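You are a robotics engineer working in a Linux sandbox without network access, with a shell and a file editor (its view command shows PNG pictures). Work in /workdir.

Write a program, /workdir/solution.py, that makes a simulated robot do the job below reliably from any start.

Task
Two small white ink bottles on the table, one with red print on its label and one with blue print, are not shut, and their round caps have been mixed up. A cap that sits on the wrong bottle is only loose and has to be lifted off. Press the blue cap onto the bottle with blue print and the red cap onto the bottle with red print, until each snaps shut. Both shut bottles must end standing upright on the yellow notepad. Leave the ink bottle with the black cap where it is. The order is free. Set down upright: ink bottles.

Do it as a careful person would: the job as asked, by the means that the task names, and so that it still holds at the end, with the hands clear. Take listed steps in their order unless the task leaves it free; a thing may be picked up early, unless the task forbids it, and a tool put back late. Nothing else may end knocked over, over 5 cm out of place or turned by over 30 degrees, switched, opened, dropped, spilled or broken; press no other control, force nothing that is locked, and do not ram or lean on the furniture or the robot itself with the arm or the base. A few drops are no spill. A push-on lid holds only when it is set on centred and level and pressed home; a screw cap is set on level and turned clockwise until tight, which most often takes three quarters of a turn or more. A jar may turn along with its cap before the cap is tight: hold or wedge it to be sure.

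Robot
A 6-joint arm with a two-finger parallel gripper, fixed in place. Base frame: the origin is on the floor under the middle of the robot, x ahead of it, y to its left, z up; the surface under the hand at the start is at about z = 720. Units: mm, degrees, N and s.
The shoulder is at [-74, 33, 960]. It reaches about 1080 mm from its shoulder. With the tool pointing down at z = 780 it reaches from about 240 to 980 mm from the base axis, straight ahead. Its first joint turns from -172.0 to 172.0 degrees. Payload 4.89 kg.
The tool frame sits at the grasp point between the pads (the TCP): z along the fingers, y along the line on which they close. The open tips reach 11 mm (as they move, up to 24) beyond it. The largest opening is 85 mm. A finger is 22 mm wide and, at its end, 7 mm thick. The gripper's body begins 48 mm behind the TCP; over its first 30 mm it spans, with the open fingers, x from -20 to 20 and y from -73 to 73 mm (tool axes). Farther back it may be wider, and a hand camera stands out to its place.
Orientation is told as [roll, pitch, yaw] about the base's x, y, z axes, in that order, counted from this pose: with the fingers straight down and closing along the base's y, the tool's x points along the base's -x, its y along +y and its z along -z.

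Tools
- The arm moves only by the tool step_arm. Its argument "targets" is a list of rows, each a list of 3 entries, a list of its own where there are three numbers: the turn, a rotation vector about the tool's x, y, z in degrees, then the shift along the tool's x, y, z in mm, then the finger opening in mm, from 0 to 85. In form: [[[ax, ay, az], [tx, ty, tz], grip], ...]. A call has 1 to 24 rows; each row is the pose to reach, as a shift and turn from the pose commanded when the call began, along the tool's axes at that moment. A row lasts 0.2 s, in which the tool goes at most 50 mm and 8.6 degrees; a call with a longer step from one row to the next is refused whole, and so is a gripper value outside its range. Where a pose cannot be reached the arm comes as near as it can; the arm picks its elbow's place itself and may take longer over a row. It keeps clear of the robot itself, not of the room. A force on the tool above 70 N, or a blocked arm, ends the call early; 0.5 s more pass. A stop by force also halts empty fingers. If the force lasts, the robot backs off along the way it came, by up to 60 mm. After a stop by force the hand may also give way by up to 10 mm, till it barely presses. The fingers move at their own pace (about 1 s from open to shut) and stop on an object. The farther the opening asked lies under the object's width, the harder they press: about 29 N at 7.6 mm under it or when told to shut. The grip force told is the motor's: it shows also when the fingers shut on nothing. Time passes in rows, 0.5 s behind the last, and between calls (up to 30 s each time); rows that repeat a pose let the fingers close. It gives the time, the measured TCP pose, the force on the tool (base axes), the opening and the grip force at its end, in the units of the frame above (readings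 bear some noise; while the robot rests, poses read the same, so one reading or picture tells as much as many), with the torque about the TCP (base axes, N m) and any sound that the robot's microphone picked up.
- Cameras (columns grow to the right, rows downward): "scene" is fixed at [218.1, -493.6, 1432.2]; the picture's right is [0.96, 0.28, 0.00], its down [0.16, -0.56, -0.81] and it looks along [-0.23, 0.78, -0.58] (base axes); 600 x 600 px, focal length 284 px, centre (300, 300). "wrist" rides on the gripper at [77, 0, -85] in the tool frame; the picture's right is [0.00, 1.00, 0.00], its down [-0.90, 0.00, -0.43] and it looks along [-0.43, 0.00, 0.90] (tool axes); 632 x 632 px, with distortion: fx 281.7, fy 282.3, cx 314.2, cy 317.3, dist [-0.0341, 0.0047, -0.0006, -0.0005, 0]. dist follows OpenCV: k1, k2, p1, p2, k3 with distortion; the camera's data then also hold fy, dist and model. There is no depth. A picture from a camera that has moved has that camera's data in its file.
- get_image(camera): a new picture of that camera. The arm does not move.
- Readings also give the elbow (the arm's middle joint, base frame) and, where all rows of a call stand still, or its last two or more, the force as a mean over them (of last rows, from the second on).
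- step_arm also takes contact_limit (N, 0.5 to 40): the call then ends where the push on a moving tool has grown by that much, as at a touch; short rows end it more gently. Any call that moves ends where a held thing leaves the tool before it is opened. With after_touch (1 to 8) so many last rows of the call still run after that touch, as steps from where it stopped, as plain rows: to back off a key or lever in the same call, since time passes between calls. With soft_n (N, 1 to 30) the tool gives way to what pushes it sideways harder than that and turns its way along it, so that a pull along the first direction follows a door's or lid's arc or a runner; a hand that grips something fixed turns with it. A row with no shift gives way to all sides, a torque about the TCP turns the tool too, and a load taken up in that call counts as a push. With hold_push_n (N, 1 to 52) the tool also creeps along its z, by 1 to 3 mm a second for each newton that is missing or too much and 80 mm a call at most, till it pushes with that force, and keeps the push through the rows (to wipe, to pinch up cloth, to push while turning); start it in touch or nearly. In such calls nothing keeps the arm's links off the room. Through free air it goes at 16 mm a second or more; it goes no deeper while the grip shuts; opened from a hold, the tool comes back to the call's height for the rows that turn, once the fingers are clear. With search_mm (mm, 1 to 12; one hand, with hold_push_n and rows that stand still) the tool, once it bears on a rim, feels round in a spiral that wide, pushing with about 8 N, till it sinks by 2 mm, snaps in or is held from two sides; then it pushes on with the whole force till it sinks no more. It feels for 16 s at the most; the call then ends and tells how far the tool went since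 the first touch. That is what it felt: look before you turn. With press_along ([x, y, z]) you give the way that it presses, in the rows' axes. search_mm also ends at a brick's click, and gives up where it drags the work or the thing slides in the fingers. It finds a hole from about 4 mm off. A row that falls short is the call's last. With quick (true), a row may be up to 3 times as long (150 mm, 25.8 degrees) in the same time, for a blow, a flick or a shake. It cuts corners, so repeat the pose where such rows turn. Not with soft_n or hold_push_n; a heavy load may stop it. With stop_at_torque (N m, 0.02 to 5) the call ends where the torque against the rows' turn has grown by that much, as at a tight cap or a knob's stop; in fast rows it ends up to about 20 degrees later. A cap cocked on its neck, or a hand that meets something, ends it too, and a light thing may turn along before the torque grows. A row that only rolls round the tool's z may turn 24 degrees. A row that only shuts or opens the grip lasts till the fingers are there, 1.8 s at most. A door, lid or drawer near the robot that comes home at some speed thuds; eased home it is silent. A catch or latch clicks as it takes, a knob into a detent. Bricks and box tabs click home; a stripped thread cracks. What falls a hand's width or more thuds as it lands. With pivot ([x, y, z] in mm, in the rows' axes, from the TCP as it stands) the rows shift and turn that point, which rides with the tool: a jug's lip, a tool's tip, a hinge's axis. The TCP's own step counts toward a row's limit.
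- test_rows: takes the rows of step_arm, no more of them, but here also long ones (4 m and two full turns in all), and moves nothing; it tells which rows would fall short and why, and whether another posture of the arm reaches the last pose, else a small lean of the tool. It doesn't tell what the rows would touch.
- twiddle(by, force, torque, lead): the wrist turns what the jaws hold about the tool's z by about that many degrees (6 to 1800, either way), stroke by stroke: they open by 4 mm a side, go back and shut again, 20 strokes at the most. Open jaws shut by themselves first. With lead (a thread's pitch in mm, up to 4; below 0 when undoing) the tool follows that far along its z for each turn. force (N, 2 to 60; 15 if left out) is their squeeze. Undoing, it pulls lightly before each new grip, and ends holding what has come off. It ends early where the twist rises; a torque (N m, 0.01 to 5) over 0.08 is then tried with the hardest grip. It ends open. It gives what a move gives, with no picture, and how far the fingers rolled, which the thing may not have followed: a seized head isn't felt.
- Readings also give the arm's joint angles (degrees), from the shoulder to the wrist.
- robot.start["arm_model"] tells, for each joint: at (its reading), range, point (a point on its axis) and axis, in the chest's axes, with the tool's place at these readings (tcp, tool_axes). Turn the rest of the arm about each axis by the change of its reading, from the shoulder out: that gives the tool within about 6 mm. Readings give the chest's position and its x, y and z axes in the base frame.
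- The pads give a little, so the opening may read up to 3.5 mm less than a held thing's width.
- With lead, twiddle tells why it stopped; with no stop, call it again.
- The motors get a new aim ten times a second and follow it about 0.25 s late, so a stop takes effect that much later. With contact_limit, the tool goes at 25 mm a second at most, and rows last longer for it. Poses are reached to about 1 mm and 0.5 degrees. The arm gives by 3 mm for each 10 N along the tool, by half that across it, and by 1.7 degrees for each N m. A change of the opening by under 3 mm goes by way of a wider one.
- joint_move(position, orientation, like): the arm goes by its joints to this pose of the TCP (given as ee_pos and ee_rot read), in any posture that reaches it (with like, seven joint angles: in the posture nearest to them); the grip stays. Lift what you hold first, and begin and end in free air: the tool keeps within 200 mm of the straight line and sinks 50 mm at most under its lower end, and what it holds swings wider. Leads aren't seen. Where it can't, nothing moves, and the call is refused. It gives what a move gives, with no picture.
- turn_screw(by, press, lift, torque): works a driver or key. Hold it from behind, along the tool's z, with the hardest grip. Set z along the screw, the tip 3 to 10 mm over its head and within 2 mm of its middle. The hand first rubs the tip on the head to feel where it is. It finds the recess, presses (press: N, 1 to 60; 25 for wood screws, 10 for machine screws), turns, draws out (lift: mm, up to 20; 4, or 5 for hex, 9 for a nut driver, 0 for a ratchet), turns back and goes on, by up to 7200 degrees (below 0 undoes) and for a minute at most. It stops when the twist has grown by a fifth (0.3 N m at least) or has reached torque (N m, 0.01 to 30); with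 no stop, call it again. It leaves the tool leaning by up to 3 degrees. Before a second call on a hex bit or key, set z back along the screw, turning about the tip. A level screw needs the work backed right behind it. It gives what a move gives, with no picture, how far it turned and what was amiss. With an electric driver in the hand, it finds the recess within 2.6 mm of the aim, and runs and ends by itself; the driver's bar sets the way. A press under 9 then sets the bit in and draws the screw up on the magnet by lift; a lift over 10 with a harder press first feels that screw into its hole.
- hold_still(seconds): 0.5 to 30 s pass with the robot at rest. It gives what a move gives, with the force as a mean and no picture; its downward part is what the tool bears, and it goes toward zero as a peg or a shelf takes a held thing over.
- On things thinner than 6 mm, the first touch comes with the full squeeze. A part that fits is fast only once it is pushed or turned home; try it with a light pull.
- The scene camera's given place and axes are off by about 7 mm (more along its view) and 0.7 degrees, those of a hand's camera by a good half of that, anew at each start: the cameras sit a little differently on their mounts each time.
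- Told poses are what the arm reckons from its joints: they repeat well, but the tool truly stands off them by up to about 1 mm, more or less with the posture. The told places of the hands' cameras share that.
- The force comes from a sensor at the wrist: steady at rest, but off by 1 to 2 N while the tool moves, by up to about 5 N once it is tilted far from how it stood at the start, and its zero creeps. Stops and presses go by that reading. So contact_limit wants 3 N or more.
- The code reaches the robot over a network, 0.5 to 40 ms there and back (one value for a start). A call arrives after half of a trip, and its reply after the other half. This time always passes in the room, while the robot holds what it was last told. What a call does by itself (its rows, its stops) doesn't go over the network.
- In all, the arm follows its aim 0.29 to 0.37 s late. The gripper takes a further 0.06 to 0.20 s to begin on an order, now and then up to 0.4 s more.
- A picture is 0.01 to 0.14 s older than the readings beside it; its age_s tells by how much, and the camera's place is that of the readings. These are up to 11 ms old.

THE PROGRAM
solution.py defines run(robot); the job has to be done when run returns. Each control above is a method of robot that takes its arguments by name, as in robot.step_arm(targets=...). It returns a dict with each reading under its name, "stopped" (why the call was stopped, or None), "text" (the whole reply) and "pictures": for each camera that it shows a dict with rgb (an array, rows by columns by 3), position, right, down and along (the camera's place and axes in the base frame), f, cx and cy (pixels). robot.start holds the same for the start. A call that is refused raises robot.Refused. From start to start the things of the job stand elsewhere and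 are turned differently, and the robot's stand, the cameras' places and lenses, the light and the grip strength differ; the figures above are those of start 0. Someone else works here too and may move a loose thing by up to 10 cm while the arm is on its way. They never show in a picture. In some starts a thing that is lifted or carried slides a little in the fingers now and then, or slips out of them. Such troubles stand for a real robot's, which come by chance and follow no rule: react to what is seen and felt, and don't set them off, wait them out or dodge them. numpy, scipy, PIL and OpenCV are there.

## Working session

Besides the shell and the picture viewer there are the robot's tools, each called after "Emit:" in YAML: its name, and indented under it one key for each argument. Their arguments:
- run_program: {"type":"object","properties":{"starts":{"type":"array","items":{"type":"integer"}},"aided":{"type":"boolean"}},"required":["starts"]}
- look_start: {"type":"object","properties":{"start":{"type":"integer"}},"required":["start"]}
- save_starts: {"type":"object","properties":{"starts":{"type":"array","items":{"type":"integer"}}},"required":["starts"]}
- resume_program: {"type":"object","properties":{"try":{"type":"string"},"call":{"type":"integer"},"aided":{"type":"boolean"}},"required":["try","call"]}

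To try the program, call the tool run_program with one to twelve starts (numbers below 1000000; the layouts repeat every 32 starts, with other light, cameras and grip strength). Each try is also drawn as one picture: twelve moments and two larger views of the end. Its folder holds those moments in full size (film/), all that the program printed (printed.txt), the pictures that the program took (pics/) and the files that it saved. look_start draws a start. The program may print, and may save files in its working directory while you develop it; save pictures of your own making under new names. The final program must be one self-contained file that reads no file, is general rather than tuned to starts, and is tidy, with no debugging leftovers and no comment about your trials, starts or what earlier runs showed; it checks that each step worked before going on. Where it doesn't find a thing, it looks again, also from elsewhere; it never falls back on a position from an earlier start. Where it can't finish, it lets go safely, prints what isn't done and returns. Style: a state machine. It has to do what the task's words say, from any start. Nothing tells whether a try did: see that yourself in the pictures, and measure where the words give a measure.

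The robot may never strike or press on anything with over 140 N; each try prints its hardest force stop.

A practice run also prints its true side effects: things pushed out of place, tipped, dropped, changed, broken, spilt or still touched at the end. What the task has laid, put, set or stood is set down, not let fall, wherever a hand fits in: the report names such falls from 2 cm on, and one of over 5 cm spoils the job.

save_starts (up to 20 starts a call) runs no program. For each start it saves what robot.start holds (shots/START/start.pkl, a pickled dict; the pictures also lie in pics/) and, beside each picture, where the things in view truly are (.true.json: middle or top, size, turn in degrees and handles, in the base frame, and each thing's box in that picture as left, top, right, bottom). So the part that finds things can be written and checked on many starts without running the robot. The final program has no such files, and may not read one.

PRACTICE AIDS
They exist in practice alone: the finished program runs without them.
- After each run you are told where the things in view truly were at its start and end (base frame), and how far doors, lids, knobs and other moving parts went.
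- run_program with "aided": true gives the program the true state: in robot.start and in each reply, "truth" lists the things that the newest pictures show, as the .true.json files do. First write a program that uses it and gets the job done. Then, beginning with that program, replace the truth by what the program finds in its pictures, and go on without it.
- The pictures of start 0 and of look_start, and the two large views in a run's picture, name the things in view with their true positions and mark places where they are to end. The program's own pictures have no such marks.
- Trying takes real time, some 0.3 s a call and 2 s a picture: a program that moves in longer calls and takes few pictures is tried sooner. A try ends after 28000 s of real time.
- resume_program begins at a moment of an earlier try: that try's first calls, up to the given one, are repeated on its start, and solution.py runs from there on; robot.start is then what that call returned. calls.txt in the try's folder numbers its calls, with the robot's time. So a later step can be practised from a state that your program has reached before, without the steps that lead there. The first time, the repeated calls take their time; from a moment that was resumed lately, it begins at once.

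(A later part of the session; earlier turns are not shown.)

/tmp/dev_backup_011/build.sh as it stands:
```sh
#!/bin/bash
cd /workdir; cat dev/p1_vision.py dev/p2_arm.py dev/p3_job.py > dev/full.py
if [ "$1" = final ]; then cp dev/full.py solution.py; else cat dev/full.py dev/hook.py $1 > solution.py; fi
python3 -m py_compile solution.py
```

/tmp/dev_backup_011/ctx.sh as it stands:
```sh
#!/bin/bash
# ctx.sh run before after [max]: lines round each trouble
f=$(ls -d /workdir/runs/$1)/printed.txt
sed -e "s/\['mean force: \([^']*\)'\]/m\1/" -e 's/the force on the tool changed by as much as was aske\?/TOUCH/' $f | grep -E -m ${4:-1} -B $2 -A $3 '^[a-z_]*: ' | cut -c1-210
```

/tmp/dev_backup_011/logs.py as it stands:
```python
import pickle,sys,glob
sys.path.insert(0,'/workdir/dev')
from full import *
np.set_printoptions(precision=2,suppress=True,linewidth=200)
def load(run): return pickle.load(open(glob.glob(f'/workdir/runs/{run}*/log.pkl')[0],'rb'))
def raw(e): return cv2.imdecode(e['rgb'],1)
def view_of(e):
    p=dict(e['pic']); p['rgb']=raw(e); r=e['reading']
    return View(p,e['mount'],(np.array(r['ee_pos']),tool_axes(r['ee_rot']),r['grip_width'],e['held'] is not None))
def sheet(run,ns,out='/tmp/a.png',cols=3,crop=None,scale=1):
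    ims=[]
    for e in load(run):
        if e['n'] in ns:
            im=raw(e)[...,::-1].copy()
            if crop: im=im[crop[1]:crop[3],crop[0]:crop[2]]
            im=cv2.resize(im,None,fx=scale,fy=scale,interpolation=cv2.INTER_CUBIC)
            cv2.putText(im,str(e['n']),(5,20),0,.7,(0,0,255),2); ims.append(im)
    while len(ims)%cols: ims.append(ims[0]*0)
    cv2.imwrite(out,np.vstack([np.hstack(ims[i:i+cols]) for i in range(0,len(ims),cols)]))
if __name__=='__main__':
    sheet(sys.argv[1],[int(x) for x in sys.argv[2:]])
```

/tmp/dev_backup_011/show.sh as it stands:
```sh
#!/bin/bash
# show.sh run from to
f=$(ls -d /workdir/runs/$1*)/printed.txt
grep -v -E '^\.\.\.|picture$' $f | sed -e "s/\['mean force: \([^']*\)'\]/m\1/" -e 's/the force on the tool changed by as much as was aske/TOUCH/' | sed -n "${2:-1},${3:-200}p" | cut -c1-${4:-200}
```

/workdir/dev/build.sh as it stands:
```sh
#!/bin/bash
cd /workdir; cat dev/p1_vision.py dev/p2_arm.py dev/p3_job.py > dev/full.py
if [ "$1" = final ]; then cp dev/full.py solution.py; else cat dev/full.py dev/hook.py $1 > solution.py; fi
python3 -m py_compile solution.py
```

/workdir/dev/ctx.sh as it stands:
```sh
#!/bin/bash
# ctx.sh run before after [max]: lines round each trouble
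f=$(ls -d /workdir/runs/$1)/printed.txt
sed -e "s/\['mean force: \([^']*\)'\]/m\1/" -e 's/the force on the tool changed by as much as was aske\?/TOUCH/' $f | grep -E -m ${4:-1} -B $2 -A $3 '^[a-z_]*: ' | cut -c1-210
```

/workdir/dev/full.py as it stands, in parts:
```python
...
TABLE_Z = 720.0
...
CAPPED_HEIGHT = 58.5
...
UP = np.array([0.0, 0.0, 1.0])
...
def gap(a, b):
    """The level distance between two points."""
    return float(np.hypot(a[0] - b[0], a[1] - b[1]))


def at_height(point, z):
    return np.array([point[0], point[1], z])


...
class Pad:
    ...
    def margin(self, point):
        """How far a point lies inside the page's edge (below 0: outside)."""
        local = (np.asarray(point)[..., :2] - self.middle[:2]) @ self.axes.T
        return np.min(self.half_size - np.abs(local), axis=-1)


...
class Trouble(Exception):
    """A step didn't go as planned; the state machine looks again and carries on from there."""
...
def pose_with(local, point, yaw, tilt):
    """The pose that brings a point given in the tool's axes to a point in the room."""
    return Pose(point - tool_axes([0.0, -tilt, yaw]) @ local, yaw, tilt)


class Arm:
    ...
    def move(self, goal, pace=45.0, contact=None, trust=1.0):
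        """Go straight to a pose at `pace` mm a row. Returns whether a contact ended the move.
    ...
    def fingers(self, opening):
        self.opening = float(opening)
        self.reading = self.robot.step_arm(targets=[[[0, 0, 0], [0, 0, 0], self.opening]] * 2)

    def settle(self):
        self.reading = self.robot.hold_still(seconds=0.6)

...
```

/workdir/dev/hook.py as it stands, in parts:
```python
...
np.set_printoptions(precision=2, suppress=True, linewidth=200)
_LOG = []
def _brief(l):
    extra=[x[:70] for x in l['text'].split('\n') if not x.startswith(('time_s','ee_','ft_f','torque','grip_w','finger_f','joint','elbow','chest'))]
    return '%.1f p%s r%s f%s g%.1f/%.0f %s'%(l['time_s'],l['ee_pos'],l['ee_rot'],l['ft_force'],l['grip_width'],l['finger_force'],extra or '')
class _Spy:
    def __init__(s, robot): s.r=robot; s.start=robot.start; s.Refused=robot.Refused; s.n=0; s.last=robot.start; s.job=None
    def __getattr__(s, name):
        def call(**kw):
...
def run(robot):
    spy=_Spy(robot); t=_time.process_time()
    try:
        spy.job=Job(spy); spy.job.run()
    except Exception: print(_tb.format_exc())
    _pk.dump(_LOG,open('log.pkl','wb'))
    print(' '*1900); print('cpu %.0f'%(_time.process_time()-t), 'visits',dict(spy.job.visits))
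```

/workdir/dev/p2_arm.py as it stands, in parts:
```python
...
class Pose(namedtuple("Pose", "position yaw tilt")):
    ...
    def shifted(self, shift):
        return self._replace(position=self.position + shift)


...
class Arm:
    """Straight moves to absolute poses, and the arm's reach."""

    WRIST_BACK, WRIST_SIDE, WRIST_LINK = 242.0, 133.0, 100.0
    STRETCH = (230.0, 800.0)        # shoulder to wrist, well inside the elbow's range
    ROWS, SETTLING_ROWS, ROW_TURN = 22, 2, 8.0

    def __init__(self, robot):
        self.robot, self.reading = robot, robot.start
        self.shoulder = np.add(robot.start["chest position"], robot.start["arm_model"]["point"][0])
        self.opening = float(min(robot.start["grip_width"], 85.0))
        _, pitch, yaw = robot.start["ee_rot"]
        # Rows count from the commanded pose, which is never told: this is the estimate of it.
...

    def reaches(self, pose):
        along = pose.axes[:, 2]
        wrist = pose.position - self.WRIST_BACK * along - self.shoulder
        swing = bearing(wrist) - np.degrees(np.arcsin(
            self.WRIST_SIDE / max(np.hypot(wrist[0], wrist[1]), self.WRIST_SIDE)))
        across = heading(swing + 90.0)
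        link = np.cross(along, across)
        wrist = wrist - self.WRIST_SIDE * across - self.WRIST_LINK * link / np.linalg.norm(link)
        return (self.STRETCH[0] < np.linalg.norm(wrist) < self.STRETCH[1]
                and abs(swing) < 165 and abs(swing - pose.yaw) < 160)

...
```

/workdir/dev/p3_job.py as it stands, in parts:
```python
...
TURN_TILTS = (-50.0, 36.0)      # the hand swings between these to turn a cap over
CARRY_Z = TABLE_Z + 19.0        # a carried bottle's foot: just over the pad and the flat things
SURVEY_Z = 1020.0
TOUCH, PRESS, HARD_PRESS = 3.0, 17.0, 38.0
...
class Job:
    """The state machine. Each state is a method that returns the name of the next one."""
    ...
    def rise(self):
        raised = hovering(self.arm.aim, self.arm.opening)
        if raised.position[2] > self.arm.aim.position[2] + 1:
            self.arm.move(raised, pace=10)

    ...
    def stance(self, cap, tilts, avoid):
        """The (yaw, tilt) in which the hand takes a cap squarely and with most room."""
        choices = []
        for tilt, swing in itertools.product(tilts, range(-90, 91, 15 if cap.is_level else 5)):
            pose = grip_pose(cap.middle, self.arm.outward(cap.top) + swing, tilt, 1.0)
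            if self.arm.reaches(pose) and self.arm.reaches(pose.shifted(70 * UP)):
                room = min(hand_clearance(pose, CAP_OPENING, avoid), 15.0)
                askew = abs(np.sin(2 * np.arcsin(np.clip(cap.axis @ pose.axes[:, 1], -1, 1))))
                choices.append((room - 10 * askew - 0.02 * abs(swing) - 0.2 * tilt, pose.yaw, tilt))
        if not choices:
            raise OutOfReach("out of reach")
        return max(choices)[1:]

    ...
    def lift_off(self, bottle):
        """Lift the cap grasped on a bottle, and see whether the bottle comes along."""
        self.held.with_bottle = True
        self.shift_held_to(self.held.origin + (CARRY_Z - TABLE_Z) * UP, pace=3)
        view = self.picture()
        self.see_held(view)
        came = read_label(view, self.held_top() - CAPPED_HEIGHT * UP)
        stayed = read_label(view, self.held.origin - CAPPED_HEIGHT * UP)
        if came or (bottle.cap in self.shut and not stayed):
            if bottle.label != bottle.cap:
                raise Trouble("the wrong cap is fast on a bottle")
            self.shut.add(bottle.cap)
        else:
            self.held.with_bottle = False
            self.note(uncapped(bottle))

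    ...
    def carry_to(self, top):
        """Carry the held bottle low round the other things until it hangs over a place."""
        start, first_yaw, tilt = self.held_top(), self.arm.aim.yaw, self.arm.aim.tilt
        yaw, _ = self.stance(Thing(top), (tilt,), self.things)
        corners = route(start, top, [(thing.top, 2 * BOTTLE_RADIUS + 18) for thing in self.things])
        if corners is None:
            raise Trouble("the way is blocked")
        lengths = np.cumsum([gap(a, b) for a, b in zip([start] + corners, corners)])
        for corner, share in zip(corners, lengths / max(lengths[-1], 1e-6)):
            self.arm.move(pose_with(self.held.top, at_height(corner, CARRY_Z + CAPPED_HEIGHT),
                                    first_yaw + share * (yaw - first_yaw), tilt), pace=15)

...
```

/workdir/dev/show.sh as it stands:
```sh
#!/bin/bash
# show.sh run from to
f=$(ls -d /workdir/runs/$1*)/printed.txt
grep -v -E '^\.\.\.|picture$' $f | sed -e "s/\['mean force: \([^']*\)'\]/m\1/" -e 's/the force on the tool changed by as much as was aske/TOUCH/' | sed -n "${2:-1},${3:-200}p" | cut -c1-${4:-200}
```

Emit:
run_program:
  starts: [32,33,34,36]
  aided: true

```text
start 32: the program ran to its end; ended at 582 s after 405 calls; force stops 0; side effects: none; picture: runs/013_start32/film.png
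truly, at the start (base frame, mm): ink refill pot middle [137.0, 565.0, 748.0], turned -46.0 degrees; ink refill pot middle [200.0, 480.0, 748.0], turned 0.0 degrees; test log pad middle [198.0, 796.0, 724.0], turned -79.0 degrees; refill pot cap middle [200.0, 480.0, 772.0], turned 0.0 degrees; refill pot cap middle [410.0, 490.0, 772.0], turned 0.0 degrees; refill pot cap middle [300.0, 670.0, 727.0], turned 0.0 degrees; ink refill pot middle [410.0, 490.0, 748.0], turned 0.0 degrees
truly, at the end (base frame, mm): ink refill pot middle [159.0, 764.0, 756.0], turned -45.0 degrees; ink refill pot middle [224.0, 806.0, 756.0], turned 4.0 degrees; test log pad middle [198.0, 796.0, 724.0], turned -79.0 degrees; refill pot cap middle [159.0, 764.0, 780.0], turned 26.0 degrees; refill pot cap middle [224.0, 806.0, 780.0], turned 4.0 degrees; marker cap middle [85.0, 996.0, 846.0], turned 46.0 degrees; marker cap middle [97.0, 1010.0, 848.0], turned 41.0 degrees; marker cap middle [80.0, 1015.0, 848.0], turned 21.0 degrees; marker cap middle [95.0, 1026.0, 848.0], turned -71.0 degrees; marker middle [83.0, 1014.0, 794.0], turned 41.0 degrees; pen cup middle [71.0, 1019.0, 773.0], turned 0.0 degrees; refill pot cap middle [410.0, 490.0, 772.0], turned 0.0 degrees; ink refill pot middle [410.0, 490.0, 748.0], turned 0.0 degrees; paper strip middle [-176.0, 831.0, 724.0], its own corners [[-222.0, 682.0, 720.0], [-129.0, 683.0, 738.0], [-132.0, 980.0, 733.0], [-226.0, 979.0, 720.0]], 100% lying open
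, ('red', 'B', 'red', [224.2, 806.1, 786.5])]
  #403 580.6 p[187.0, 781.2, 973.5] r[0.2, -0.3, 80.6] f[-0.2, -0.2, -0.7] g85.1/0 ['mean force: [-0.56, -0.75, -0.32]']
  #405 picture
     saw [('blue', 'B', 'blue', [159.7, 765.1, 786.5]), ('red', 'B', 'red', [224.6, 806.2, 786.5])]
     pad (array([189.59, 795.38, 728.  ]), array([189.38, 145.03]), 10.885526657104492)
Both bottles are shut and stand on the notepad.
                                                                                                                                                                                                                                                                                                                                                                                                                                                                                                                                                                                                                                                                                                                                                                                                                                                                                                                                                                                                                                                                                                                                                                                                                                                                                                                                                                                                                                                                                                                                                                                                                                                                                                                                                                                                                                                                                                                                                                            
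cpu 31 visits {'survey': 3, 'calibrate': 1, 'plan': 19, 'take_cap': 10, 'set_cap': 4, 'recover': 2, 'park_cap': 2, 'press_cap': 2, 'take_bottle': 2, 'carry_bottle': 2, 'verify': 1}

start 33: the program ran to its end; ended at 528 s after 375 calls; force stops 0; side effects: none; picture: runs/013_start33/film.png
truly, at the start (base frame, mm): ink refill pot middle [75.0, 595.0, 748.0], turned -11.0 degrees; ink refill pot middle [250.0, 541.0, 748.0], turned 0.0 degrees; test log pad middle [117.0, 862.0, 724.0], turned -82.0 degrees; ruler middle [-140.0, 588.0, 721.0], turned 2.0 degrees; marker cap middle [-418.0, 578.0, 732.0], turned -92.0 degrees; marker cap middle [-418.0, 641.0, 732.0], turned 92.0 degrees; marker middle [-467.0, 608.0, 731.0], turned 88.0 degrees; tray of untested markers middle [-470.0, 625.0, 727.0], turned 0.0 degrees
truly, at the end (base frame, mm): ink refill pot middle [148.0, 839.0, 756.0], turned -17.0 degrees; ink refill pot middle [74.0, 852.0, 756.0], turned 48.0 degrees; test log pad middle [117.0, 862.0, 724.0], turned -82.0 degrees; refill pot cap middle [74.0, 852.0, 780.0], turned -73.0 degrees; refill pot cap middle [148.0, 839.0, 780.0], turned 73.0 degrees; marker cap middle [135.0, 996.0, 846.0], turned 46.0 degrees; marker cap middle [147.0, 1010.0, 848.0], turned 41.0 degrees; marker cap middle [130.0, 1015.0, 848.0], turned 21.0 degrees; marker cap middle [145.0, 1026.0, 848.0], turned -71.0 degrees; marker middle [120.0, 1004.0, 794.0], turned 46.0 degrees; marker middle [133.0, 1014.0, 794.0], turned 41.0 degrees; marker middle [118.0, 1021.0, 795.0], turned 21.0 degrees; pen cup middle [121.0, 1019.0, 773.0], turned 0.0 degrees; paper strip middle [-126.0, 831.0, 724.0], its own corners [[-172.0, 682.0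, 720.0], [-79.0, 683.0, 738.0], [-82.0, 980.0, 733.0], [-176.0, 979.0, 720.0]], 100% lying open; edge clip middle [-208.0, 1036.0, 711.0], turned 0.0 degrees
red', 'B', 'red', [73.9, 850.3, 786.5])]
  #373 527.3 p[106.8, 846.3, 973.0] r[0.1, 0.1, 86.7] f[0.9, 0.2, 0.1] g85.2/0 ['mean force: [0.55, -0.54, 0.79]']
  #375 picture
     saw [('blue', 'B', 'blue', [148.0, 838.9, 786.5]), ('red', 'B', 'red', [74.4, 851.2, 786.5])]
     pad (array([108.71, 860.22, 728.  ]), array([187.83, 144.44]), 8.23561954498291)
Both bottles are shut and stand on the notepad.
                                                                                                                                                                                                                                                                                                                                                                                                                                                                                                                                                                                                                                                                                                                                                                                                                                                                                                                                                                                                                                                                                                                                                                                                                                                                                                                                                                                                                                                                                                                                                                                                                                                                                                                                                                                                                                                                                                             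                                                               
cpu 38 visits {'survey': 3, 'calibrate': 1, 'plan': 17, 'take_cap': 8, 'set_cap': 4, 'recover': 2, 'push_cap': 1, 'park_cap': 2, 'press_cap': 2, 'take_bottle': 2, 'carry_bottle': 2, 'verify': 1}

start 34: the program ran to its end; ended at 336 s after 253 calls; force stops 0; side effects: none; picture: runs/013_start34/film.png
truly, at the start (base frame, mm): ink refill pot middle [565.0, 609.0, 748.0], turned -114.0 degrees; ink refill pot middle [594.0, 311.0, 748.0], turned -45.0 degrees; test log pad middle [812.0, 525.0, 724.0], turned 76.0 degrees; refill pot cap middle [594.0, 311.0, 772.0], turned -45.0 degrees; refill pot cap middle [750.0, 170.0, 772.0], turned -45.0 degrees; ink refill pot middle [750.0, 170.0, 748.0], turned -45.0 degrees
truly, at the end (base frame, mm): ink refill pot middle [841.0, 495.0, 756.0], turned -132.0 degrees; ink refill pot middle [759.0, 494.0, 756.0], turned -41.0 degrees; test log pad middle [812.0, 525.0, 724.0], turned 76.0 degrees; refill pot cap middle [841.0, 495.0, 780.0], turned -43.0 degrees; refill pot cap middle [759.0, 494.0, 780.0], turned -26.0 degrees; marker cap middle [835.0, 715.0, 846.0], turned 1.0 degrees; marker cap middle [853.0, 716.0, 848.0], turned -4.0 degrees; marker cap middle [864.0, 729.0, 848.0], turned -116.0 degrees; marker cap middle [845.0, 732.0, 848.0], turned -24.0 degrees; marker middle [846.0, 729.0, 794.0], turned -4.0 degrees; marker middle [830.0, 731.0, 794.0], turned 1.0 degrees; pen cup middle [841.0, 741.0, 773.0], turned -45.0 degrees; refill pot cap middle [750.0, 170.0, 772.0], turned -45.0 degrees
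41.8, 494.2, 786.5]), ('red', 'B', 'red', [760.2, 493.4, 786.5])]
  #251 334.4 p[830.0, 527.4, 1004.3] r[0.0, -19.8, 34.4] f[-0.3, 0.1, 1.3] g85.2/0 ['mean force: [-0.25, 0.35, 1.5]']
  #253 picture
     saw [('blue', 'B', 'blue', [841.6, 494.5, 786.5]), ('red', 'B', 'red', [760.0, 493.7, 786.5])]
     pad (array([821.07, 521.83, 728.  ]), array([144.55, 188.69]), 75.96376037597656)
Both bottles are shut and stand on the notepad.
                                                                                                                                                                                                                                                                                                                                                                                                                                                                                                                                                                                                                                                                                                                                                                                                                                                                                                                                                                                                                                                                                                                                                                                                                                                                                                                                                                                                                                                                                                                                                                                                                                                                                                                                                                                                                                                                                                                                                                            
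cpu 21 visits {'survey': 3, 'calibrate': 1, 'plan': 11, 'take_cap': 4, 'set_cap': 4, 'recover': 2, 'press_cap': 2, 'take_bottle': 2, 'carry_bottle': 2, 'verify': 1}

start 36: the program ran to its end; ended at 553 s after 402 calls; force stops 0; side effects: none; picture: runs/013_start36/film.png
truly, at the start (base frame, mm): ink refill pot middle [50.0, 470.0, 748.0], turned 0.0 degrees; ink refill pot middle [200.0, 470.0, 748.0], turned 0.0 degrees; test log pad middle [102.0, 811.0, 724.0], turned -27.0 degrees; refill pot cap middle [410.0, 480.0, 772.0], turned 0.0 degrees; ink refill pot middle [410.0, 480.0, 748.0], turned 0.0 degrees; refill pot cap middle [200.0, 470.0, 772.0], turned 0.0 degrees; refill pot cap middle [300.0, 670.0, 727.0], turned 0.0 degrees
truly, at the end (base frame, mm): ink refill pot middle [101.0, 762.0, 756.0], turned -4.0 degrees; ink refill pot middle [110.0, 837.0, 756.0], turned 14.0 degrees; test log pad middle [102.0, 811.0, 724.0], turned -27.0 degrees; refill pot cap middle [101.0, 762.0, 780.0], turned 0.0 degrees; refill pot cap middle [110.0, 837.0, 780.0], turned -85.0 degrees; marker cap middle [85.0, 996.0, 846.0], turned 46.0 degrees; marker cap middle [97.0, 1010.0, 848.0], turned 41.0 degrees; marker cap middle [80.0, 1015.0, 848.0], turned 21.0 degrees; marker cap middle [95.0, 1026.0, 848.0], turned -71.0 degrees; marker middle [70.0, 1004.0, 794.0], turned 46.0 degrees; marker middle [83.0, 1014.0, 794.0], turned 41.0 degrees; marker middle [68.0, 1021.0, 795.0], turned 21.0 degrees; pen cup middle [71.0, 1019.0, 773.0], turned 0.0 degrees; paper strip middle [-176.0, 831.0, 724.0], its own corners [[-222.0, 682.0, 720.0], [-129.0, 683.0, 738.0], [-132.0, 980.0, 733.0], [-226.0, 979.0, 720.0]], 100%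 lying open; ruler middle [-190.0, 588.0, 721.0], turned 2.0 degrees
86.5]), ('red', 'B', 'red', [109.9, 837.8, 786.5])]
  #400 551.5 p[98.0, 790.9, 972.9] r[0.3, -0.2, 87.2] f[0.0, 0.3, -0.5] g84.7/0 ['mean force: [0.07, -0.07, -0.45]']
  #402 picture
     saw [('blue', 'B', 'blue', [100.2, 762.8, 786.5]), ('red', 'B', 'red', [110.0, 838.1, 786.5])]
     pad (array([ 97.68, 803.82, 728.  ]), array([188.72, 144.  ]), 63.43495178222657)
Both bottles are shut and stand on the notepad.
                                                                                                                                                                                                                                                                                                                                                                                                                                                                                                                                                                                                                                                                                                                                                                                                                                                                                                                                                                                                                                                                                                                                                                                                                                                                                                                                                                                                                                                                                                                                                                                                                                                                                                                                                                                                                                                                                                                                                                            
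cpu 35 visits {'survey': 6, 'calibrate': 1, 'plan': 19, 'take_cap': 9, 'set_cap': 6, 'recover': 5, 'press_cap': 2, 'park_cap': 1, 'take_bottle': 2, 'carry_bottle': 2, 'verify': 1}
```

```bash
cd /workdir; for r in 013_start32 013_start33 013_start34 013_start36; do echo == $r; grep -E '^(STATE|DROP|TURNED|[a-z_]+: )|measured .* lean [1-9]' runs/$r/printed.txt | grep -v 'STATE plan' | sed -e 's/STATE //' -e 's/^ *//' | cut -c1-90 | tr '\n' '|'; echo; done
python3 - <<'E'
p='/workdir/dev/hook.py'; s=open(p).read()
s=s.replace("_LOG = []\n","""_LOG = []
import builtins as _b
_TRACE=[]
def print(*a):
    t=' '.join(str(x) for x in a); _TRACE.append(t)
    if t.startswith(('Not done','Both','Traceback','cpu')): _b.print(t)
""")
s=s.replace("print(' '*1900); print('cpu","print('cpu")
s=s.rstrip('\n')+"\n    open('trace.txt','w').write('\\n'.join(_TRACE)+'\\n')\n"
open(p,'w').write(s)
E
sed -i 's/printed.txt/trace.txt/' dev/states.sh dev/ctx.sh dev/show.sh; for d in runs/01[0-3]*; do cp $d/printed.txt $d/trace.txt; done
cat > dev/states.sh <<'E'
#!/bin/bash
for r in "$@"; do for d in /workdir/runs/$r*; do echo "== $(basename $d)"; grep -E '^(STATE|DROP|TURNED|Not|Trace|[a-z_]+: )|measured .* lean [1-9]' $d/trace.txt | grep -v 'STATE plan' | sed -e 's/STATE //' -e 's/^ *//' -e 's/ None$//' | cut -c1-100 | tr '\n' '|' | cut -c1-${W:-1500}; echo; done; done
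E
```

```text
== 013_start32
survey None|calibrate None|take_cap blue|DROP tilt [ -8.65 -63.84  45.  ] -63.23357971078418|set_cap: test drop|recover blue|survey blue|take_cap blue|measured blue [127.58 521.21 720.99] lean 180 to -180|TURNED False|park_cap blue|take_cap blue|measured blue [ 30.07 492.72 720.91] lean 180 to -180|TURNED True|take_cap blue|measured blue [ 27.97 501.65 736.3 ] lean 86 to 112|TURNED True|take_cap blue|set_cap blue|press_cap blue|take_cap red|DROP tilt [-16.86 -57.81  45.  ] -46.83621749783047|set_cap: test drop|recover red|survey red|take_cap red|measured red [190.26 431.39 720.93] lean 180 to -180|TURNED False|park_cap red|take_cap red|measured red [299.6  565.51 721.1 ] lean 180 to -180|TURNED True|take_cap red|measured red [306.69 571.57 735.09] lean 90 to 83|TURNED True|take_cap red|set_cap red|press_cap red|take_bottle blue|carry_bottle blue|take_bottle red|carry_bottle red|verify red|
== 013_start33
survey None|calibrate None|take_cap blue|DROP high [-3.51  0.18 45.11] -3.3479325949904624|set_cap: test drop|recover blue|survey blue|push_cap blue|measured blue [ 66.19 590.83 783.84] lean 30 to -157|take_cap blue|measured blue [ 66.17 590.95 783.8 ] lean 29 to -162|park_cap blue|take_cap blue|set_cap blue|press_cap blue|take_cap red|DROP high [20.37 -6.17 58.83] -0.1000006092366954|set_cap: test drop|recover red|survey red|take_cap red|measured red [421.41 505.34 720.65] lean 180 to -180|TURNED False|park_cap red|take_cap red|measured red [380.5  446.25 720.66] lean 180 to -180|TURNED True|take_cap red|measured red [376.33 449.27 736.32] lean 89 to 130|TURNED True|take_cap red|set_cap red|press_cap red|take_bottle blue|carry_bottle blue|take_bottle red|carry_bottle red|verify red|
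== 013_start34
survey None|calibrate None|take_cap blue|DROP tilt [-56.45 -67.8   45.  ] -62.145422095289284|set_cap: test drop|recover blue|survey blue|take_cap blue|set_cap blue|press_cap blue|take_cap red|DROP rim [ 1.93 -8.77 17.4 ] 0.0|set_cap: test drop|recover red|survey red|take_cap red|set_cap red|press_cap red|take_bottle blue|carry_bottle blue|take_bottle red|carry_bottle red|verify red|
== 013_start36
survey None|calibrate None|take_cap blue|DROP high [14.51 -1.51 66.68] -0.3000255224009796|set_cap: test drop|recover blue|survey blue|take_cap blue|measured blue [153.18 449.43 733.6 ] lean 2 to 157|set_cap blue|set_cap: a move was stopped (stopped in row 10: the held thing left the tool; the commande|recover blue|survey blue|take_cap blue|set_cap blue|press_cap blue|take_cap red|DROP high [-15.89 -15.54  66.63] 0.20000030461533194|set_cap: test drop|recover red|survey red|take_cap red|measured red [125.79 390.8  721.34] lean 180 to -180|TURNED False|park_cap red|park_cap: a move was stopped (stopped in row 9: the held thing left the tool; the commande|recover red|survey red|take_cap red|measured red [146.78 579.77 721.6 ] lean 180 to -180|TURNED True|take_cap red|measured red [139.99 576.52 736.69] lean 90 to -173|TURNED True|take_cap red|set_cap red|set_cap: a move was stopped (stopped in row 9: the held thing left the tool; the commanded|recover red|survey red|take_cap red|set_cap red|press_cap red|take_bottle blue|carry_bottle blue|take_bottle red|carry_bottle red|verify red|
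```

```bash
cd /workdir && python3 - <<'E'
p='/workdir/dev/p3_job.py'; s=open(p).read()
s=s.replace('''CARRY_Z = TABLE_Z + 19.0        # a carried bottle's foot: just over the pad and the flat things
''','''CARRY_HEIGHT = 18.5             # of a carried bottle's foot: just over the pad and the flat things
''')
s=s.replace("self.held.origin + (CARRY_Z - TABLE_Z) * UP","self.held.origin + CARRY_HEIGHT * UP")
s=s.replace('''            self.arm.move(pose_with(self.held.top, at_height(corner, CARRY_Z + CAPPED_HEIGHT),
                                    first_yaw + share * (yaw - first_yaw), tilt), pace=15)''','''            z = start[2] + share * (top[2] + CARRY_HEIGHT - start[2])
            self.arm.move(pose_with(self.held.top, at_height(corner, z),
                                    first_yaw + share * (yaw - first_yaw), tilt), pace=15)''')
open(p,'w').write(s)
E
cat > dev/x_dropb.py <<'E'

_orig_carry=Job.carry_bottle
_dropped=set()
def _carry(self):
    if self.colour in _dropped: return _orig_carry(self)
    _dropped.add(self.colour)
    rng=np.random.default_rng(int(abs(self.robot.start['pictures']['wrist']['rgb'][::7,::7].astype(int).sum()))+len(_dropped))
    a,b=self.held.origin,self.spot; m=rng.uniform(-20,3)
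    pts=a+(b-a)*np.linspace(0,1,300)[:,None]; p=pts[np.argmax(self.pad.margin(pts)>m)]
    print('DROP at margin',m,p)
    self.carry_to(p)
    self.arm.fingers(50); self.arm.settle(); self.rise(); self.arm.fingers(0)
    raise Trouble('test drop')
Job.carry_bottle=_carry
E
dev/build.sh dev/x_dropb.py
```

```text
(no output)
```

Emit:
run_program:
  starts: [37,41,45,47]
  aided: true

```text
start 37: the program ran to its end; ended at 367 s after 258 calls; force stops 0; side effects: none; picture: runs/014_start37/film.png
truly, at the start (base frame, mm): ink refill pot middle [148.0, 925.0, 748.0], turned 94.0 degrees; ink refill pot middle [250.0, 761.0, 748.0], turned 0.0 degrees; test log pad middle [323.0, 935.0, 724.0], turned 127.0 degrees; refill pot cap middle [250.0, 761.0, 772.0], turned 0.0 degrees; refill pot cap middle [460.0, 771.0, 772.0], turned 0.0 degrees; refill pot cap middle [350.0, 770.0, 727.0], turned 0.0 degrees; ink refill pot middle [460.0, 771.0, 748.0], turned 0.0 degrees
truly, at the end (base frame, mm): ink refill pot middle [310.0, 879.0, 756.0], turned 84.0 degrees; ink refill pot middle [358.0, 936.0, 756.0], turned -25.0 degrees; test log pad middle [323.0, 935.0, 724.0], turned 127.0 degrees; refill pot cap middle [358.0, 936.0, 780.0], turned -19.0 degrees; refill pot cap middle [310.0, 879.0, 780.0], turned -2.0 degrees; marker cap middle [147.0, 1110.0, 848.0], turned 41.0 degrees; marker cap middle [135.0, 1096.0, 846.0], turned 46.0 degrees; marker cap middle [145.0, 1126.0, 848.0], turned -71.0 degrees; marker cap middle [130.0, 1115.0, 848.0], turned 21.0 degrees; ink refill pot middle [460.0, 771.0, 748.0], turned 0.0 degrees; marker middle [133.0, 1114.0, 794.0], turned 41.0 degrees; marker middle [120.0, 1104.0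, 794.0], turned 46.0 degrees; marker middle [132.0, 1132.0, 795.0], turned -71.0 degrees; pen cup middle [121.0, 1119.0, 773.0], turned 0.0 degrees
Both bottles are shut and stand on the notepad.
cpu 22 visits {'survey': 3, 'calibrate': 1, 'plan': 11, 'take_cap': 3, 'set_cap': 3, 'park_cap': 1, 'press_cap': 2, 'take_bottle': 4, 'carry_bottle': 4, 'recover': 2, 'verify': 1}

start 41: the program ran to its end; ended at 308 s after 226 calls; force stops 0; side effects: none; picture: runs/014_start41/film.png
truly, at the start (base frame, mm): ink refill pot middle [108.0, 796.0, 748.0], turned 73.0 degrees; ink refill pot middle [264.0, 700.0, 748.0], turned 0.0 degrees; test log pad middle [371.0, 961.0, 724.0], turned -145.0 degrees; ruler middle [-90.0, 688.0, 721.0], turned 2.0 degrees; refill pot cap middle [264.0, 700.0, 772.0], turned 0.0 degrees
truly, at the end (base frame, mm): ink refill pot middle [369.0, 920.0, 756.0], turned 92.0 degrees; ink refill pot middle [333.0, 982.0, 756.0], turned -83.0 degrees; test log pad middle [371.0, 961.0, 724.0], turned -145.0 degrees; refill pot cap middle [369.0, 920.0, 780.0], turned 32.0 degrees; refill pot cap middle [333.0, 982.0, 780.0], turned -87.0 degrees; marker cap middle [185.0, 1096.0, 846.0], turned 46.0 degrees; marker cap middle [197.0, 1110.0, 848.0], turned 41.0 degrees; marker cap middle [195.0, 1126.0, 848.0], turned -71.0 degrees; marker cap middle [180.0, 1115.0, 848.0], turned 21.0 degrees; marker middle [183.0, 1114.0, 794.0], turned 41.0 degrees; marker middle [170.0, 1104.0, 794.0], turned 46.0 degrees; refill pot cap middle [474.0, 710.0, 772.0], turned 0.0 degrees; pen cup middle [171.0, 1119.0, 773.0], turned 0.0 degrees; ink refill pot middle [474.0, 710.0, 748.0], turned 0.0 degrees
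Both bottles are shut and stand on the notepad.
cpu 19 visits {'survey': 3, 'calibrate': 1, 'plan': 9, 'take_cap': 2, 'set_cap': 2, 'press_cap': 2, 'take_bottle': 4, 'carry_bottle': 4, 'recover': 2, 'verify': 1}

start 45: the program ran to its end; ended at 301 s after 230 calls; force stops 0; side effects: none; picture: runs/014_start45/film.png
truly, at the start (base frame, mm): ink refill pot middle [159.0, 612.0, 748.0], turned 116.0 degrees; ink refill pot middle [250.0, 567.0, 748.0], turned 0.0 degrees; test log pad middle [115.0, 810.0, 724.0], turned -20.0 degrees; refill pot cap middle [250.0, 567.0, 772.0], turned 0.0 degrees; ruler middle [-140.0, 638.0, 721.0], turned 2.0 degrees; refill pot cap middle [350.0, 720.0, 727.0], turned 0.0 degrees; refill pot cap middle [460.0, 577.0, 772.0], turned 0.0 degrees; ink refill pot middle [460.0, 577.0, 748.0], turned 0.0 degrees
truly, at the end (base frame, mm): ink refill pot middle [117.0, 768.0, 756.0], turned 137.0 degrees; ink refill pot middle [124.0, 854.0, 756.0], turned -70.0 degrees; test log pad middle [115.0, 810.0, 724.0], turned -20.0 degrees; refill pot cap middle [117.0, 768.0, 780.0], turned 30.0 degrees; refill pot cap middle [124.0, 854.0, 780.0], turned -68.0 degrees; marker cap middle [135.0, 1046.0, 846.0], turned 46.0 degrees; marker cap middle [147.0, 1060.0, 848.0], turned 41.0 degrees; marker cap middle [130.0, 1065.0, 848.0], turned 21.0 degrees; marker cap middle [145.0, 1076.0, 848.0], turned -71.0 degrees; marker middle [120.0, 1054.0, 794.0], turned 46.0 degrees; marker middle [133.0, 1064.0, 794.0], turned 41.0 degrees; marker middle [118.0, 1071.0, 795.0], turned 21.0 degrees; pen cup middle [121.0, 1069.0, 773.0], turned 0.0 degrees; paper strip middle [-126.0, 881.0, 724.0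], its own corners [[-172.0, 732.0, 720.0], [-79.0, 733.0, 738.0], [-82.0, 1030.0, 733.0], [-176.0, 1029.0, 720.0]], 100% lying open; ruler middle [-140.0, 638.0, 721.0], turned 2.0 degrees
Both bottles are shut and stand on the notepad.
cpu 19 visits {'survey': 3, 'calibrate': 1, 'plan': 9, 'take_cap': 2, 'set_cap': 2, 'press_cap': 2, 'take_bottle': 4, 'carry_bottle': 4, 'recover': 2, 'verify': 1}

start 47: the program ran to its end; ended at 307 s after 230 calls; force stops 0; side effects: none; picture: runs/014_start47/film.png
truly, at the start (base frame, mm): ink refill pot middle [607.0, 663.0, 748.0], turned 18.0 degrees; ink refill pot middle [668.0, 314.0, 748.0], turned -45.0 degrees; test log pad middle [845.0, 408.0, 724.0], turned -68.0 degrees; refill pot cap middle [823.0, 173.0, 772.0], turned -45.0 degrees; ink refill pot middle [823.0, 173.0, 748.0], turned -45.0 degrees; refill pot cap middle [757.0, 262.0, 727.0], turned -45.0 degrees; refill pot cap middle [668.0, 314.0, 772.0], turned -45.0 degrees
truly, at the end (base frame, mm): ink refill pot middle [827.0, 370.0, 756.0], turned -85.0 degrees; ink refill pot middle [765.0, 415.0, 756.0], turned -45.0 degrees; test log pad middle [845.0, 408.0, 724.0], turned -68.0 degrees; refill pot cap middle [827.0, 370.0, 780.0], turned -126.0 degrees; refill pot cap middle [765.0, 415.0, 780.0], turned -38.0 degrees; marker cap middle [835.0, 644.0, 846.0], turned 1.0 degrees; marker cap middle [853.0, 646.0, 848.0], turned -4.0 degrees; marker cap middle [864.0, 659.0, 848.0], turned -116.0 degrees; marker cap middle [845.0, 662.0, 848.0], turned -24.0 degrees; refill pot cap middle [823.0, 173.0, 772.0], turned -45.0 degrees; ink refill pot middle [823.0, 173.0, 748.0], turned -45.0 degrees; marker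 middle [846.0, 658.0, 794.0], turned -4.0 degrees; marker middle [830.0, 660.0, 794.0], turned 1.0 degrees; marker middle [858.0, 672.0, 795.0], turned -116.0 degrees; marker middle [841.0, 675.0, 795.0], turned -24.0 degrees; pen cup middle [841.0, 670.0, 773.0], turned -45.0 degrees
Both bottles are shut and stand on the notepad.
cpu 18 visits {'survey': 3, 'calibrate': 1, 'plan': 9, 'take_cap': 2, 'set_cap': 2, 'press_cap': 2, 'take_bottle': 4, 'carry_bottle': 4, 'recover': 2, 'verify': 1}
```

```bash
cd /workdir; dev/states.sh 014_; grep -A3 -m3 'STATE set_cap' runs/014_start37/trace.txt | cut -c1-180; sed -n '/DROP/,$p' runs/014_start47/trace.txt | grep -v picture | sed -n 22,50p | cut -c1-190
```

```text
== 014_start37
survey|calibrate|take_cap blue|set_cap blue|park_cap blue|take_cap blue|set_cap blue|press_cap blue|take_cap red|set_cap red|press_cap red|take_bottle blue|DROP at margin -12.509389785869972 [223.27 903.62 782.4 ]|carry_bottle: test drop|recover blue|survey blue|take_bottle blue|carry_bottle blue|take_bottle red|DROP at margin -8.64644870147389 [287.69 825.63 781.66]|carry_bottle: test drop|recover red|survey red|take_bottle red|measured red [290.22 823.04 786.31] lean 22 to -56|carry_bottle red|verify red|

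== 014_start41
survey|calibrate|take_cap blue|set_cap blue|press_cap blue|take_cap red|set_cap red|press_cap red|take_bottle blue|DROP at margin -4.547818450336145 [331.49 882.15 785.39]|carry_bottle: test drop|recover blue|survey blue|take_bottle blue|measured blue [315.98 870.92 783.09] lean 18 to -147|carry_bottle blue|take_bottle red|DROP at margin -8.540351377143985 [307.52 900.37 784.29]|carry_bottle: test drop|recover red|survey red|take_bottle red|measured red [297.04 891.1  782.44] lean 13 to -143|carry_bottle red|verify red|

== 014_start45
survey|calibrate|take_cap blue|set_cap blue|press_cap blue|take_cap red|set_cap red|press_cap red|take_bottle blue|DROP at margin -1.6745771929171838 [137.08 687.48 783.16]|carry_bottle: test drop|recover blue|survey blue|take_bottle blue|measured blue [131.04 669.03 783.68] lean 17 to -115|carry_bottle blue|take_bottle red|DROP at margin -18.674463890148502 [175.95 710.03 783.03]|carry_bottle: test drop|recover red|survey red|take_bottle red|measured red [188.91 705.23 782.64] lean 13 to -21|carry_bottle red|verify red|

== 014_start47
survey|calibrate|take_cap blue|set_cap blue|press_cap blue|take_cap red|set_cap red|press_cap red|take_bottle blue|DROP at margin -17.824049762695264 [760.81 469.51 784.05]|carry_bottle: test drop|recover blue|survey blue|take_bottle blue|measured blue [754.66 484.69 782.18] lean 8 to 110|carry_bottle blue|take_bottle red|DROP at margin -19.944637039758607 [722.05 368.81 783.23]|carry_bottle: test drop|recover red|survey red|take_bottle red|carry_bottle red|verify red|

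STATE set_cap blue
STATE park_cap blue
  #48 63.4 p[249.0, 758.1, 823.7] r[-0.2, -12.2, 75.8] f[-0.1, -0.1, -0.5] g31.6/29 ['mean force: [-0.01, -0.13, -0.57]'] TRUE cap in hand [ 1.18 -0.19 19.9 ] tilt 0
  #49 66.7 p[200.8, 560.0, 975.0] r[0.1, -0.1, 76.2] f[0.1, -0.1, 0.3] g31.6/28 ['mean force: [-0.01, -0.65, 0.11]'] TRUE cap in hand [ 0.96 -0.47 20.  ] tilt 12
--
STATE set_cap blue
  #75 109.7 p[195.8, 541.8, 823.5] r[0.0, -11.9, 75.8] f[0.0, -0.2, -0.4] g31.2/28 ['mean force: [-0.1, -0.34, -0.24]'] TRUE cap in hand [ 0.9  -0.38 20.76] tilt 0
  #76 114.0 p[199.1, 932.3, 838.6] r[0.1, -12.1, 84.6] f[-0.2, -0.3, -0.6] g31.2/29 ['mean force: [-0.22, 0.13, -0.08]'] TRUE cap in hand [ 1.61 -0.68 20.72] tilt 0
  #78 picture
--
STATE set_cap red
  #108 162.2 p[349.8, 769.5, 822.2] r[0.2, -0.1, 69.1] f[0.4, -0.3, 0.0] g32.0/29 ['mean force: [0.13, -0.44, -0.08]'] TRUE cap in hand [-0.51 -0.07 18.2 ] tilt 0
  #109 163.7 p[308.5, 788.2, 822.6] r[-0.2, -0.1, 76.3] f[0.0, -0.1, 0.0] g32.0/28 ['mean force: [-0.01, -0.17, 0.2]'] TRUE cap in hand [-0.86 -0.23 18.6 ] tilt 0
  #111 picture
     saw [('blue', 'B', 'blue', [757.0, 485.0, 778.5])]
  #143 196.9 p[820.9, 467.8, 823.6] r[-0.1, 0.0, 34.9] f[0.1, 0.0, 0.4] g52.0/0 ['mean force: [0.16, -0.06, 0.66]']
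  #146 199.8 p[762.8, 550.4, 823.8] r[-0.1, -0.1, 34.9] f[0.4, -0.7, 0.6] g52.0/0 ['mean force: [-0.2, -0.15, 0.35]']
     measured blue [754.66 484.69 782.18] lean 8 to 110
  #149 204.6 p[755.6, 484.3, 818.2] r[-0.1, -0.2, 109.9] f[-0.6, -0.3, 0.8] g52.0/0 ['mean force: [-0.22, -0.35, 0.48]']
  #150 206.7 p[755.1, 484.0, 793.9] r[-0.1, -0.2, 109.9] f[0.3, 0.0, 0.6] g52.0/0 
  #153 209.6 p[754.5, 483.6, 794.0] r[-0.2, -0.1, 109.8] f[-0.2, -0.2, 3.1] g32.4/35 ['mean force: [-0.12, -0.38, 1.45]']
     grasped [ 0.02 -0.49 11.75]
  #154 212.0 p[754.3, 483.1, 812.2] r[-0.2, -0.2, 109.8] f[-0.3, -0.2, -0.3] g32.4/35 ['mean force: [-0.21, -0.18, -0.18]'] TRUE cap in hand [-0.88  0.04 19.2 ] tilt 11
     held [-1.73 -0.31 11.91] True
STATE carry_bottle blue
  #157 216.5 p[833.2, 373.3, 817.9] r[-0.1, 0.0, 26.0] f[-0.2, 0.1, -0.5] g32.4/36 ['mean force: [-0.05, -0.11, -0.17]'] TRUE cap in hand [-0.59 -0.59 18.9 ] tilt 11
     held [-2.87 -0.73 12.03] True
  #160 221.0 p[833.3, 373.7, 802.1] r[-0.1, 0.0, 26.0] f[0.0, -0.4, 1.0] g32.4/35 ['stopped in row 14: the force on the tool changed by as much as was ask'] TRUE cap in hand [-0.76 -0.   19.
  #161 222.7 p[833.3, 373.7, 802.1] r[-0.1, 0.0, 25.5] f[0.0, 0.1, 0.9] g52.4/0 ['mean force: [0.04, -0.13, 0.75]'] TRUE cap in hand [ 7.28 -0.59 22.1 ] tilt 0
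  #162 224.1 p[833.5, 373.7, 818.9] r[-0.1, 0.0, 25.5] f[0.5, -0.4, 0.3] g52.4/0 ['mean force: [0.31, -0.36, 0.25]']
STATE plan blue
STATE take_bottle red
  #163 226.0 p[823.7, 399.4, 972.9] r[0.1, -0.1, 27.5] f[-0.1, 0.2, 0.2] g85.1/0 ['mean force: [-0.44, -0.37, 1.06]']
     saw [('blue', 'B', 'blue', [827.8, 370.0, 786.5]), ('red', 'B', 'red', [668.6, 313.6, 778.5]), ('black', 'B', None, [823.6, 172.0, 778.5])]
     pad (array([837.2 , 404.11, 728.  ]), array([188.78, 144.63]), 22.01128387451172)
  #166 229.8 p[642.8, 300.4, 904.7] r[-0.2, -19.9, 27.2] f[0.4, 0.1, 0.3] g85.1/0 ['mean force: [-0.62, -0.25, 0.29]']
     saw [('red', 'B', 'red', [669.3, 313.7, 778.5])]
  #169 233.0 p[729.3, 289.0, 823.7] r[-0.1, 0.0, 27.2] f[0.2, -0.9, 0.3] g52.4/0 ['mean force: [0.47, -0.47, 0.06]']
  #172 235.8 p[684.7, 377.5, 823.6] r[-0.1, -0.1, 27.2] f[-0.3, -0.8, 0.7] g52.4/0 ['mean force: [-0.27, -0.14, 0.38]']
     measured red [669.07 313.55 779.2 ] lean 0 to 0
  #175 238.5 p[668.7, 313.3, 818.8] r[-0.1, -0.1, 27.2] f[0.0, 0.1, 0.6] g52.4/0 ['mean force: [-0.32, -0.63, 0.37]']
  #176 240.8 p[669.4, 313.6, 790.5] r[-0.1, -0.1, 27.2] f[-0.4, 0.0, 0.5] g52.4/0 
  #179 243.7 p[669.4, 313.5, 790.6] r[-0.1, -0.1, 27.2] f[0.2, -0.4, 1.0] g32.0/35 ['mean force: [-0.09, -0.33, 0.84]']
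```

```bash
cd /workdir && python3 - <<'E'
p='/workdir/dev/p2_arm.py'; s=open(p).read()
s=s.replace("STRETCH = (230.0, 800.0)        # shoulder to wrist, well inside the elbow's range","STRETCH = (230.0, 806.0)        # shoulder to wrist, inside the elbow's range")
s=s.replace("def reaches(self, pose):","def reaches(self, pose, spare=8.0):")
s=s.replace("np.linalg.norm(wrist) < self.STRETCH[1]\n","np.linalg.norm(wrist) < self.STRETCH[1] - spare\n")
open(p,'w').write(s)
p='/workdir/dev/p3_job.py'; s=open(p).read()
s=s.replace('''            if self.arm.reaches(pose) and self.arm.reaches(pose.shifted(70 * UP)):''','''            if all(self.arm.reaches(pose.shifted(rise * UP), spare) for rise in (0, 70)):''')
s=s.replace('''with most room."""
        choices = []''','''with most room."""
        choices, spare = [], 0.0 if self.held else 8.0''')
open(p,'w').write(s)
E
dev/build.sh; cd dev; cat > t_moved.py <<'E'
from logs import *
import os,re
for d in sorted(glob.glob('/workdir/runs/'+sys.argv[1]+'*')):
    if not os.path.exists(d+'/log.pkl'): continue
    L=pickle.load(open(d+'/log.pkl','rb')); seen={}; out=[]
    for e in L:
        for t in e['truth'] or []:
            if 'centre' not in t or t['name'].startswith('marker'): continue
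            c=np.array(t['centre']); l=seen.setdefault(t['name'],[])
            if not any(gap(c,p)<12 for p in l):
                l.append(c)
                if len(l)>{'ink refill pot':3,'refill pot cap':99}.get(t['name'],1) and not e['held'] and (t['name']!='ink refill pot' or c[2]<750): out.append((e['n'],t['name'],t['centre']))
                if t['name']=='refill pot cap' and c[2]<740 and sum(p[2]<740 for p in l)>1 and not e['held']: out.append((e['n'],t['name'],t['centre']))
    print(os.path.basename(d),out[:6])
E
python3 t_moved.py 00; python3 t_moved.py 010; python3 t_moved.py 011; head -30 ../runs/010_start3/printed.txt | cut -c1-200
```

```text
008_start0 []
009_start1 []
009_start2 []
009_start5 []
009_start9 []
010_start10 []
010_start11 []
010_start12 []
010_start13 []
010_start14 [(92, 'ink refill pot', [203.0, 582.0, 748.0])]
010_start15 []
010_start3 [(28, 'ink refill pot', [20.0, 547.0, 748.0])]
010_start4 []
010_start6 []
010_start7 []
010_start8 []
011_start32 [(18, 'ink refill pot', [89.0, 484.0, 748.0])]
011_start33 []
011_start34 []
011_start36 [(93, 'refill pot cap', [241.0, 486.0, 727.0])]
011_start37 []
011_start41 []
011_start45 []
011_start47 []
STATE survey None
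  #1 4.0 p[70.9, 569.7, 1020.3] r[0.1, -0.1, 88.9] f[-0.4, 0.1, -0.5] g85.1/0 ['mean force: [0.42, -0.09, -0.38]']
  #2 picture
     saw [('blue', 'B', None, [202.7, 546.9, 778.5]), ('red', '-', None, [301.7, 664.6, 733.4]), (None, 'B', None, [100.4, 586.6, 776.0]), ('black', 'B', None, [411.3, 558.1, 778.5])]
  #3 6.6 p[75.3, 740.1, 1019.6] r[-0.1, -11.6, 88.9] f[0.2, 0.0, -0.4] g85.1/0 ['mean force: [0.38, 1.03, -0.06]']
  #4 picture
     saw [('red', '-', None, [302.7, 667.6, 733.4])]
  #5 9.8 p[195.2, 519.7, 873.5] r[0.2, -20.2, 75.0] f[0.4, 0.2, -0.2] g85.1/0 ['mean force: [0.69, -0.38, -0.2]']
  #6 picture
     saw [('blue', 'B', 'red', [201.6, 543.2, 778.5]), ('red', '-', None, [298.7, 658.8, 733.4]), (None, 'B', 'blue', [103.0, 581.2, 776.0])]
     pad (array([ 78.44, 823.33, 728.  ]), array([141.  , 182.53]), 0.939190924167633)
STATE calibrate None
  #7 11.4 p[194.2, 515.4, 905.5] r[-0.2, -20.0, 75.5] f[0.4, 0.7, -0.4] g85.1/0 ['mean force: [0.26, 0.03, -0.45]']
  #8 picture
     saw [('blue', 'B', 'red', [202.2, 543.9, 778.5]), ('red', '-', None, [299.7, 659.9, 733.4]), (None, 'B', 'blue', [102.6, 582.4, 776.0]), ('black', 'B', None, [406.4, 555.1, 778.5])]
  #9 14.8 p[185.6, 555.7, 858.0] r[0.1, -10.0, 145.5] f[0.2, 0.3, -0.5] g85.1/0 ['mean force: [0.32, 0.36, -0.68]']
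  #10 picture
     saw [('blue', 'B', 'red', [206.5, 550.6, 778.5]), ('red', '-', None, [302.7, 667.6, 733.4]), (None, 'B', 'blue', [107.1, 588.8, 776.0])]
  #11 17.9 p[151.3, 626.3, 833.5] r[-0.1, -0.1, 75.4] f[0.3, 0.3, -0.5] g85.1/0 ['mean force: [0.15, 0.32, -0.43]']
  #12 picture
     saw [('blue', 'B', 'red', [199.6, 548.1, 778.5])]
  #13 20.1 p[287.0, 591.1, 833.8] r[-0.1, -0.1, 75.4] f[0.1, 0.3, -0.5] g85.1/0 ['mean force: [0.53, 0.12, -0.45]']
  #14 picture
     saw [('blue', 'B', 'red', [205.6, 545.8, 778.5]), ('red', '-', None, [301.1, 660.8, 733.4]), ('black', 'B', None, [407.3, 556.6, 778.5])]
  #15 22.1 p[199.5, 535.6, 874.5] r[0.3, -20.0, 75.3] f[0.4, 0.6, 0.2] g85.1/0 ['mean force: [0.07, -0.03, 0.56]']
  #16 picture
     saw [('blue', 'B', 'red', [202.0, 544.0, 778.5]), ('red', '-', None, [299.2, 659.6, 733.4])]
  #17 25.4 p[222.7, 546.1, 858.1] r[0.1, -10.4, 5.4] f[0.2, 0.4, 0.1] g85.1/0 ['mean force: [-0.01, 0.23, -0.18]']
  #18 picture
     saw [('blue', 'B', 'red', [195.2, 547.4, 778.5]), ('red', '-', None, [290.9, 661.2, 733.4])]
```

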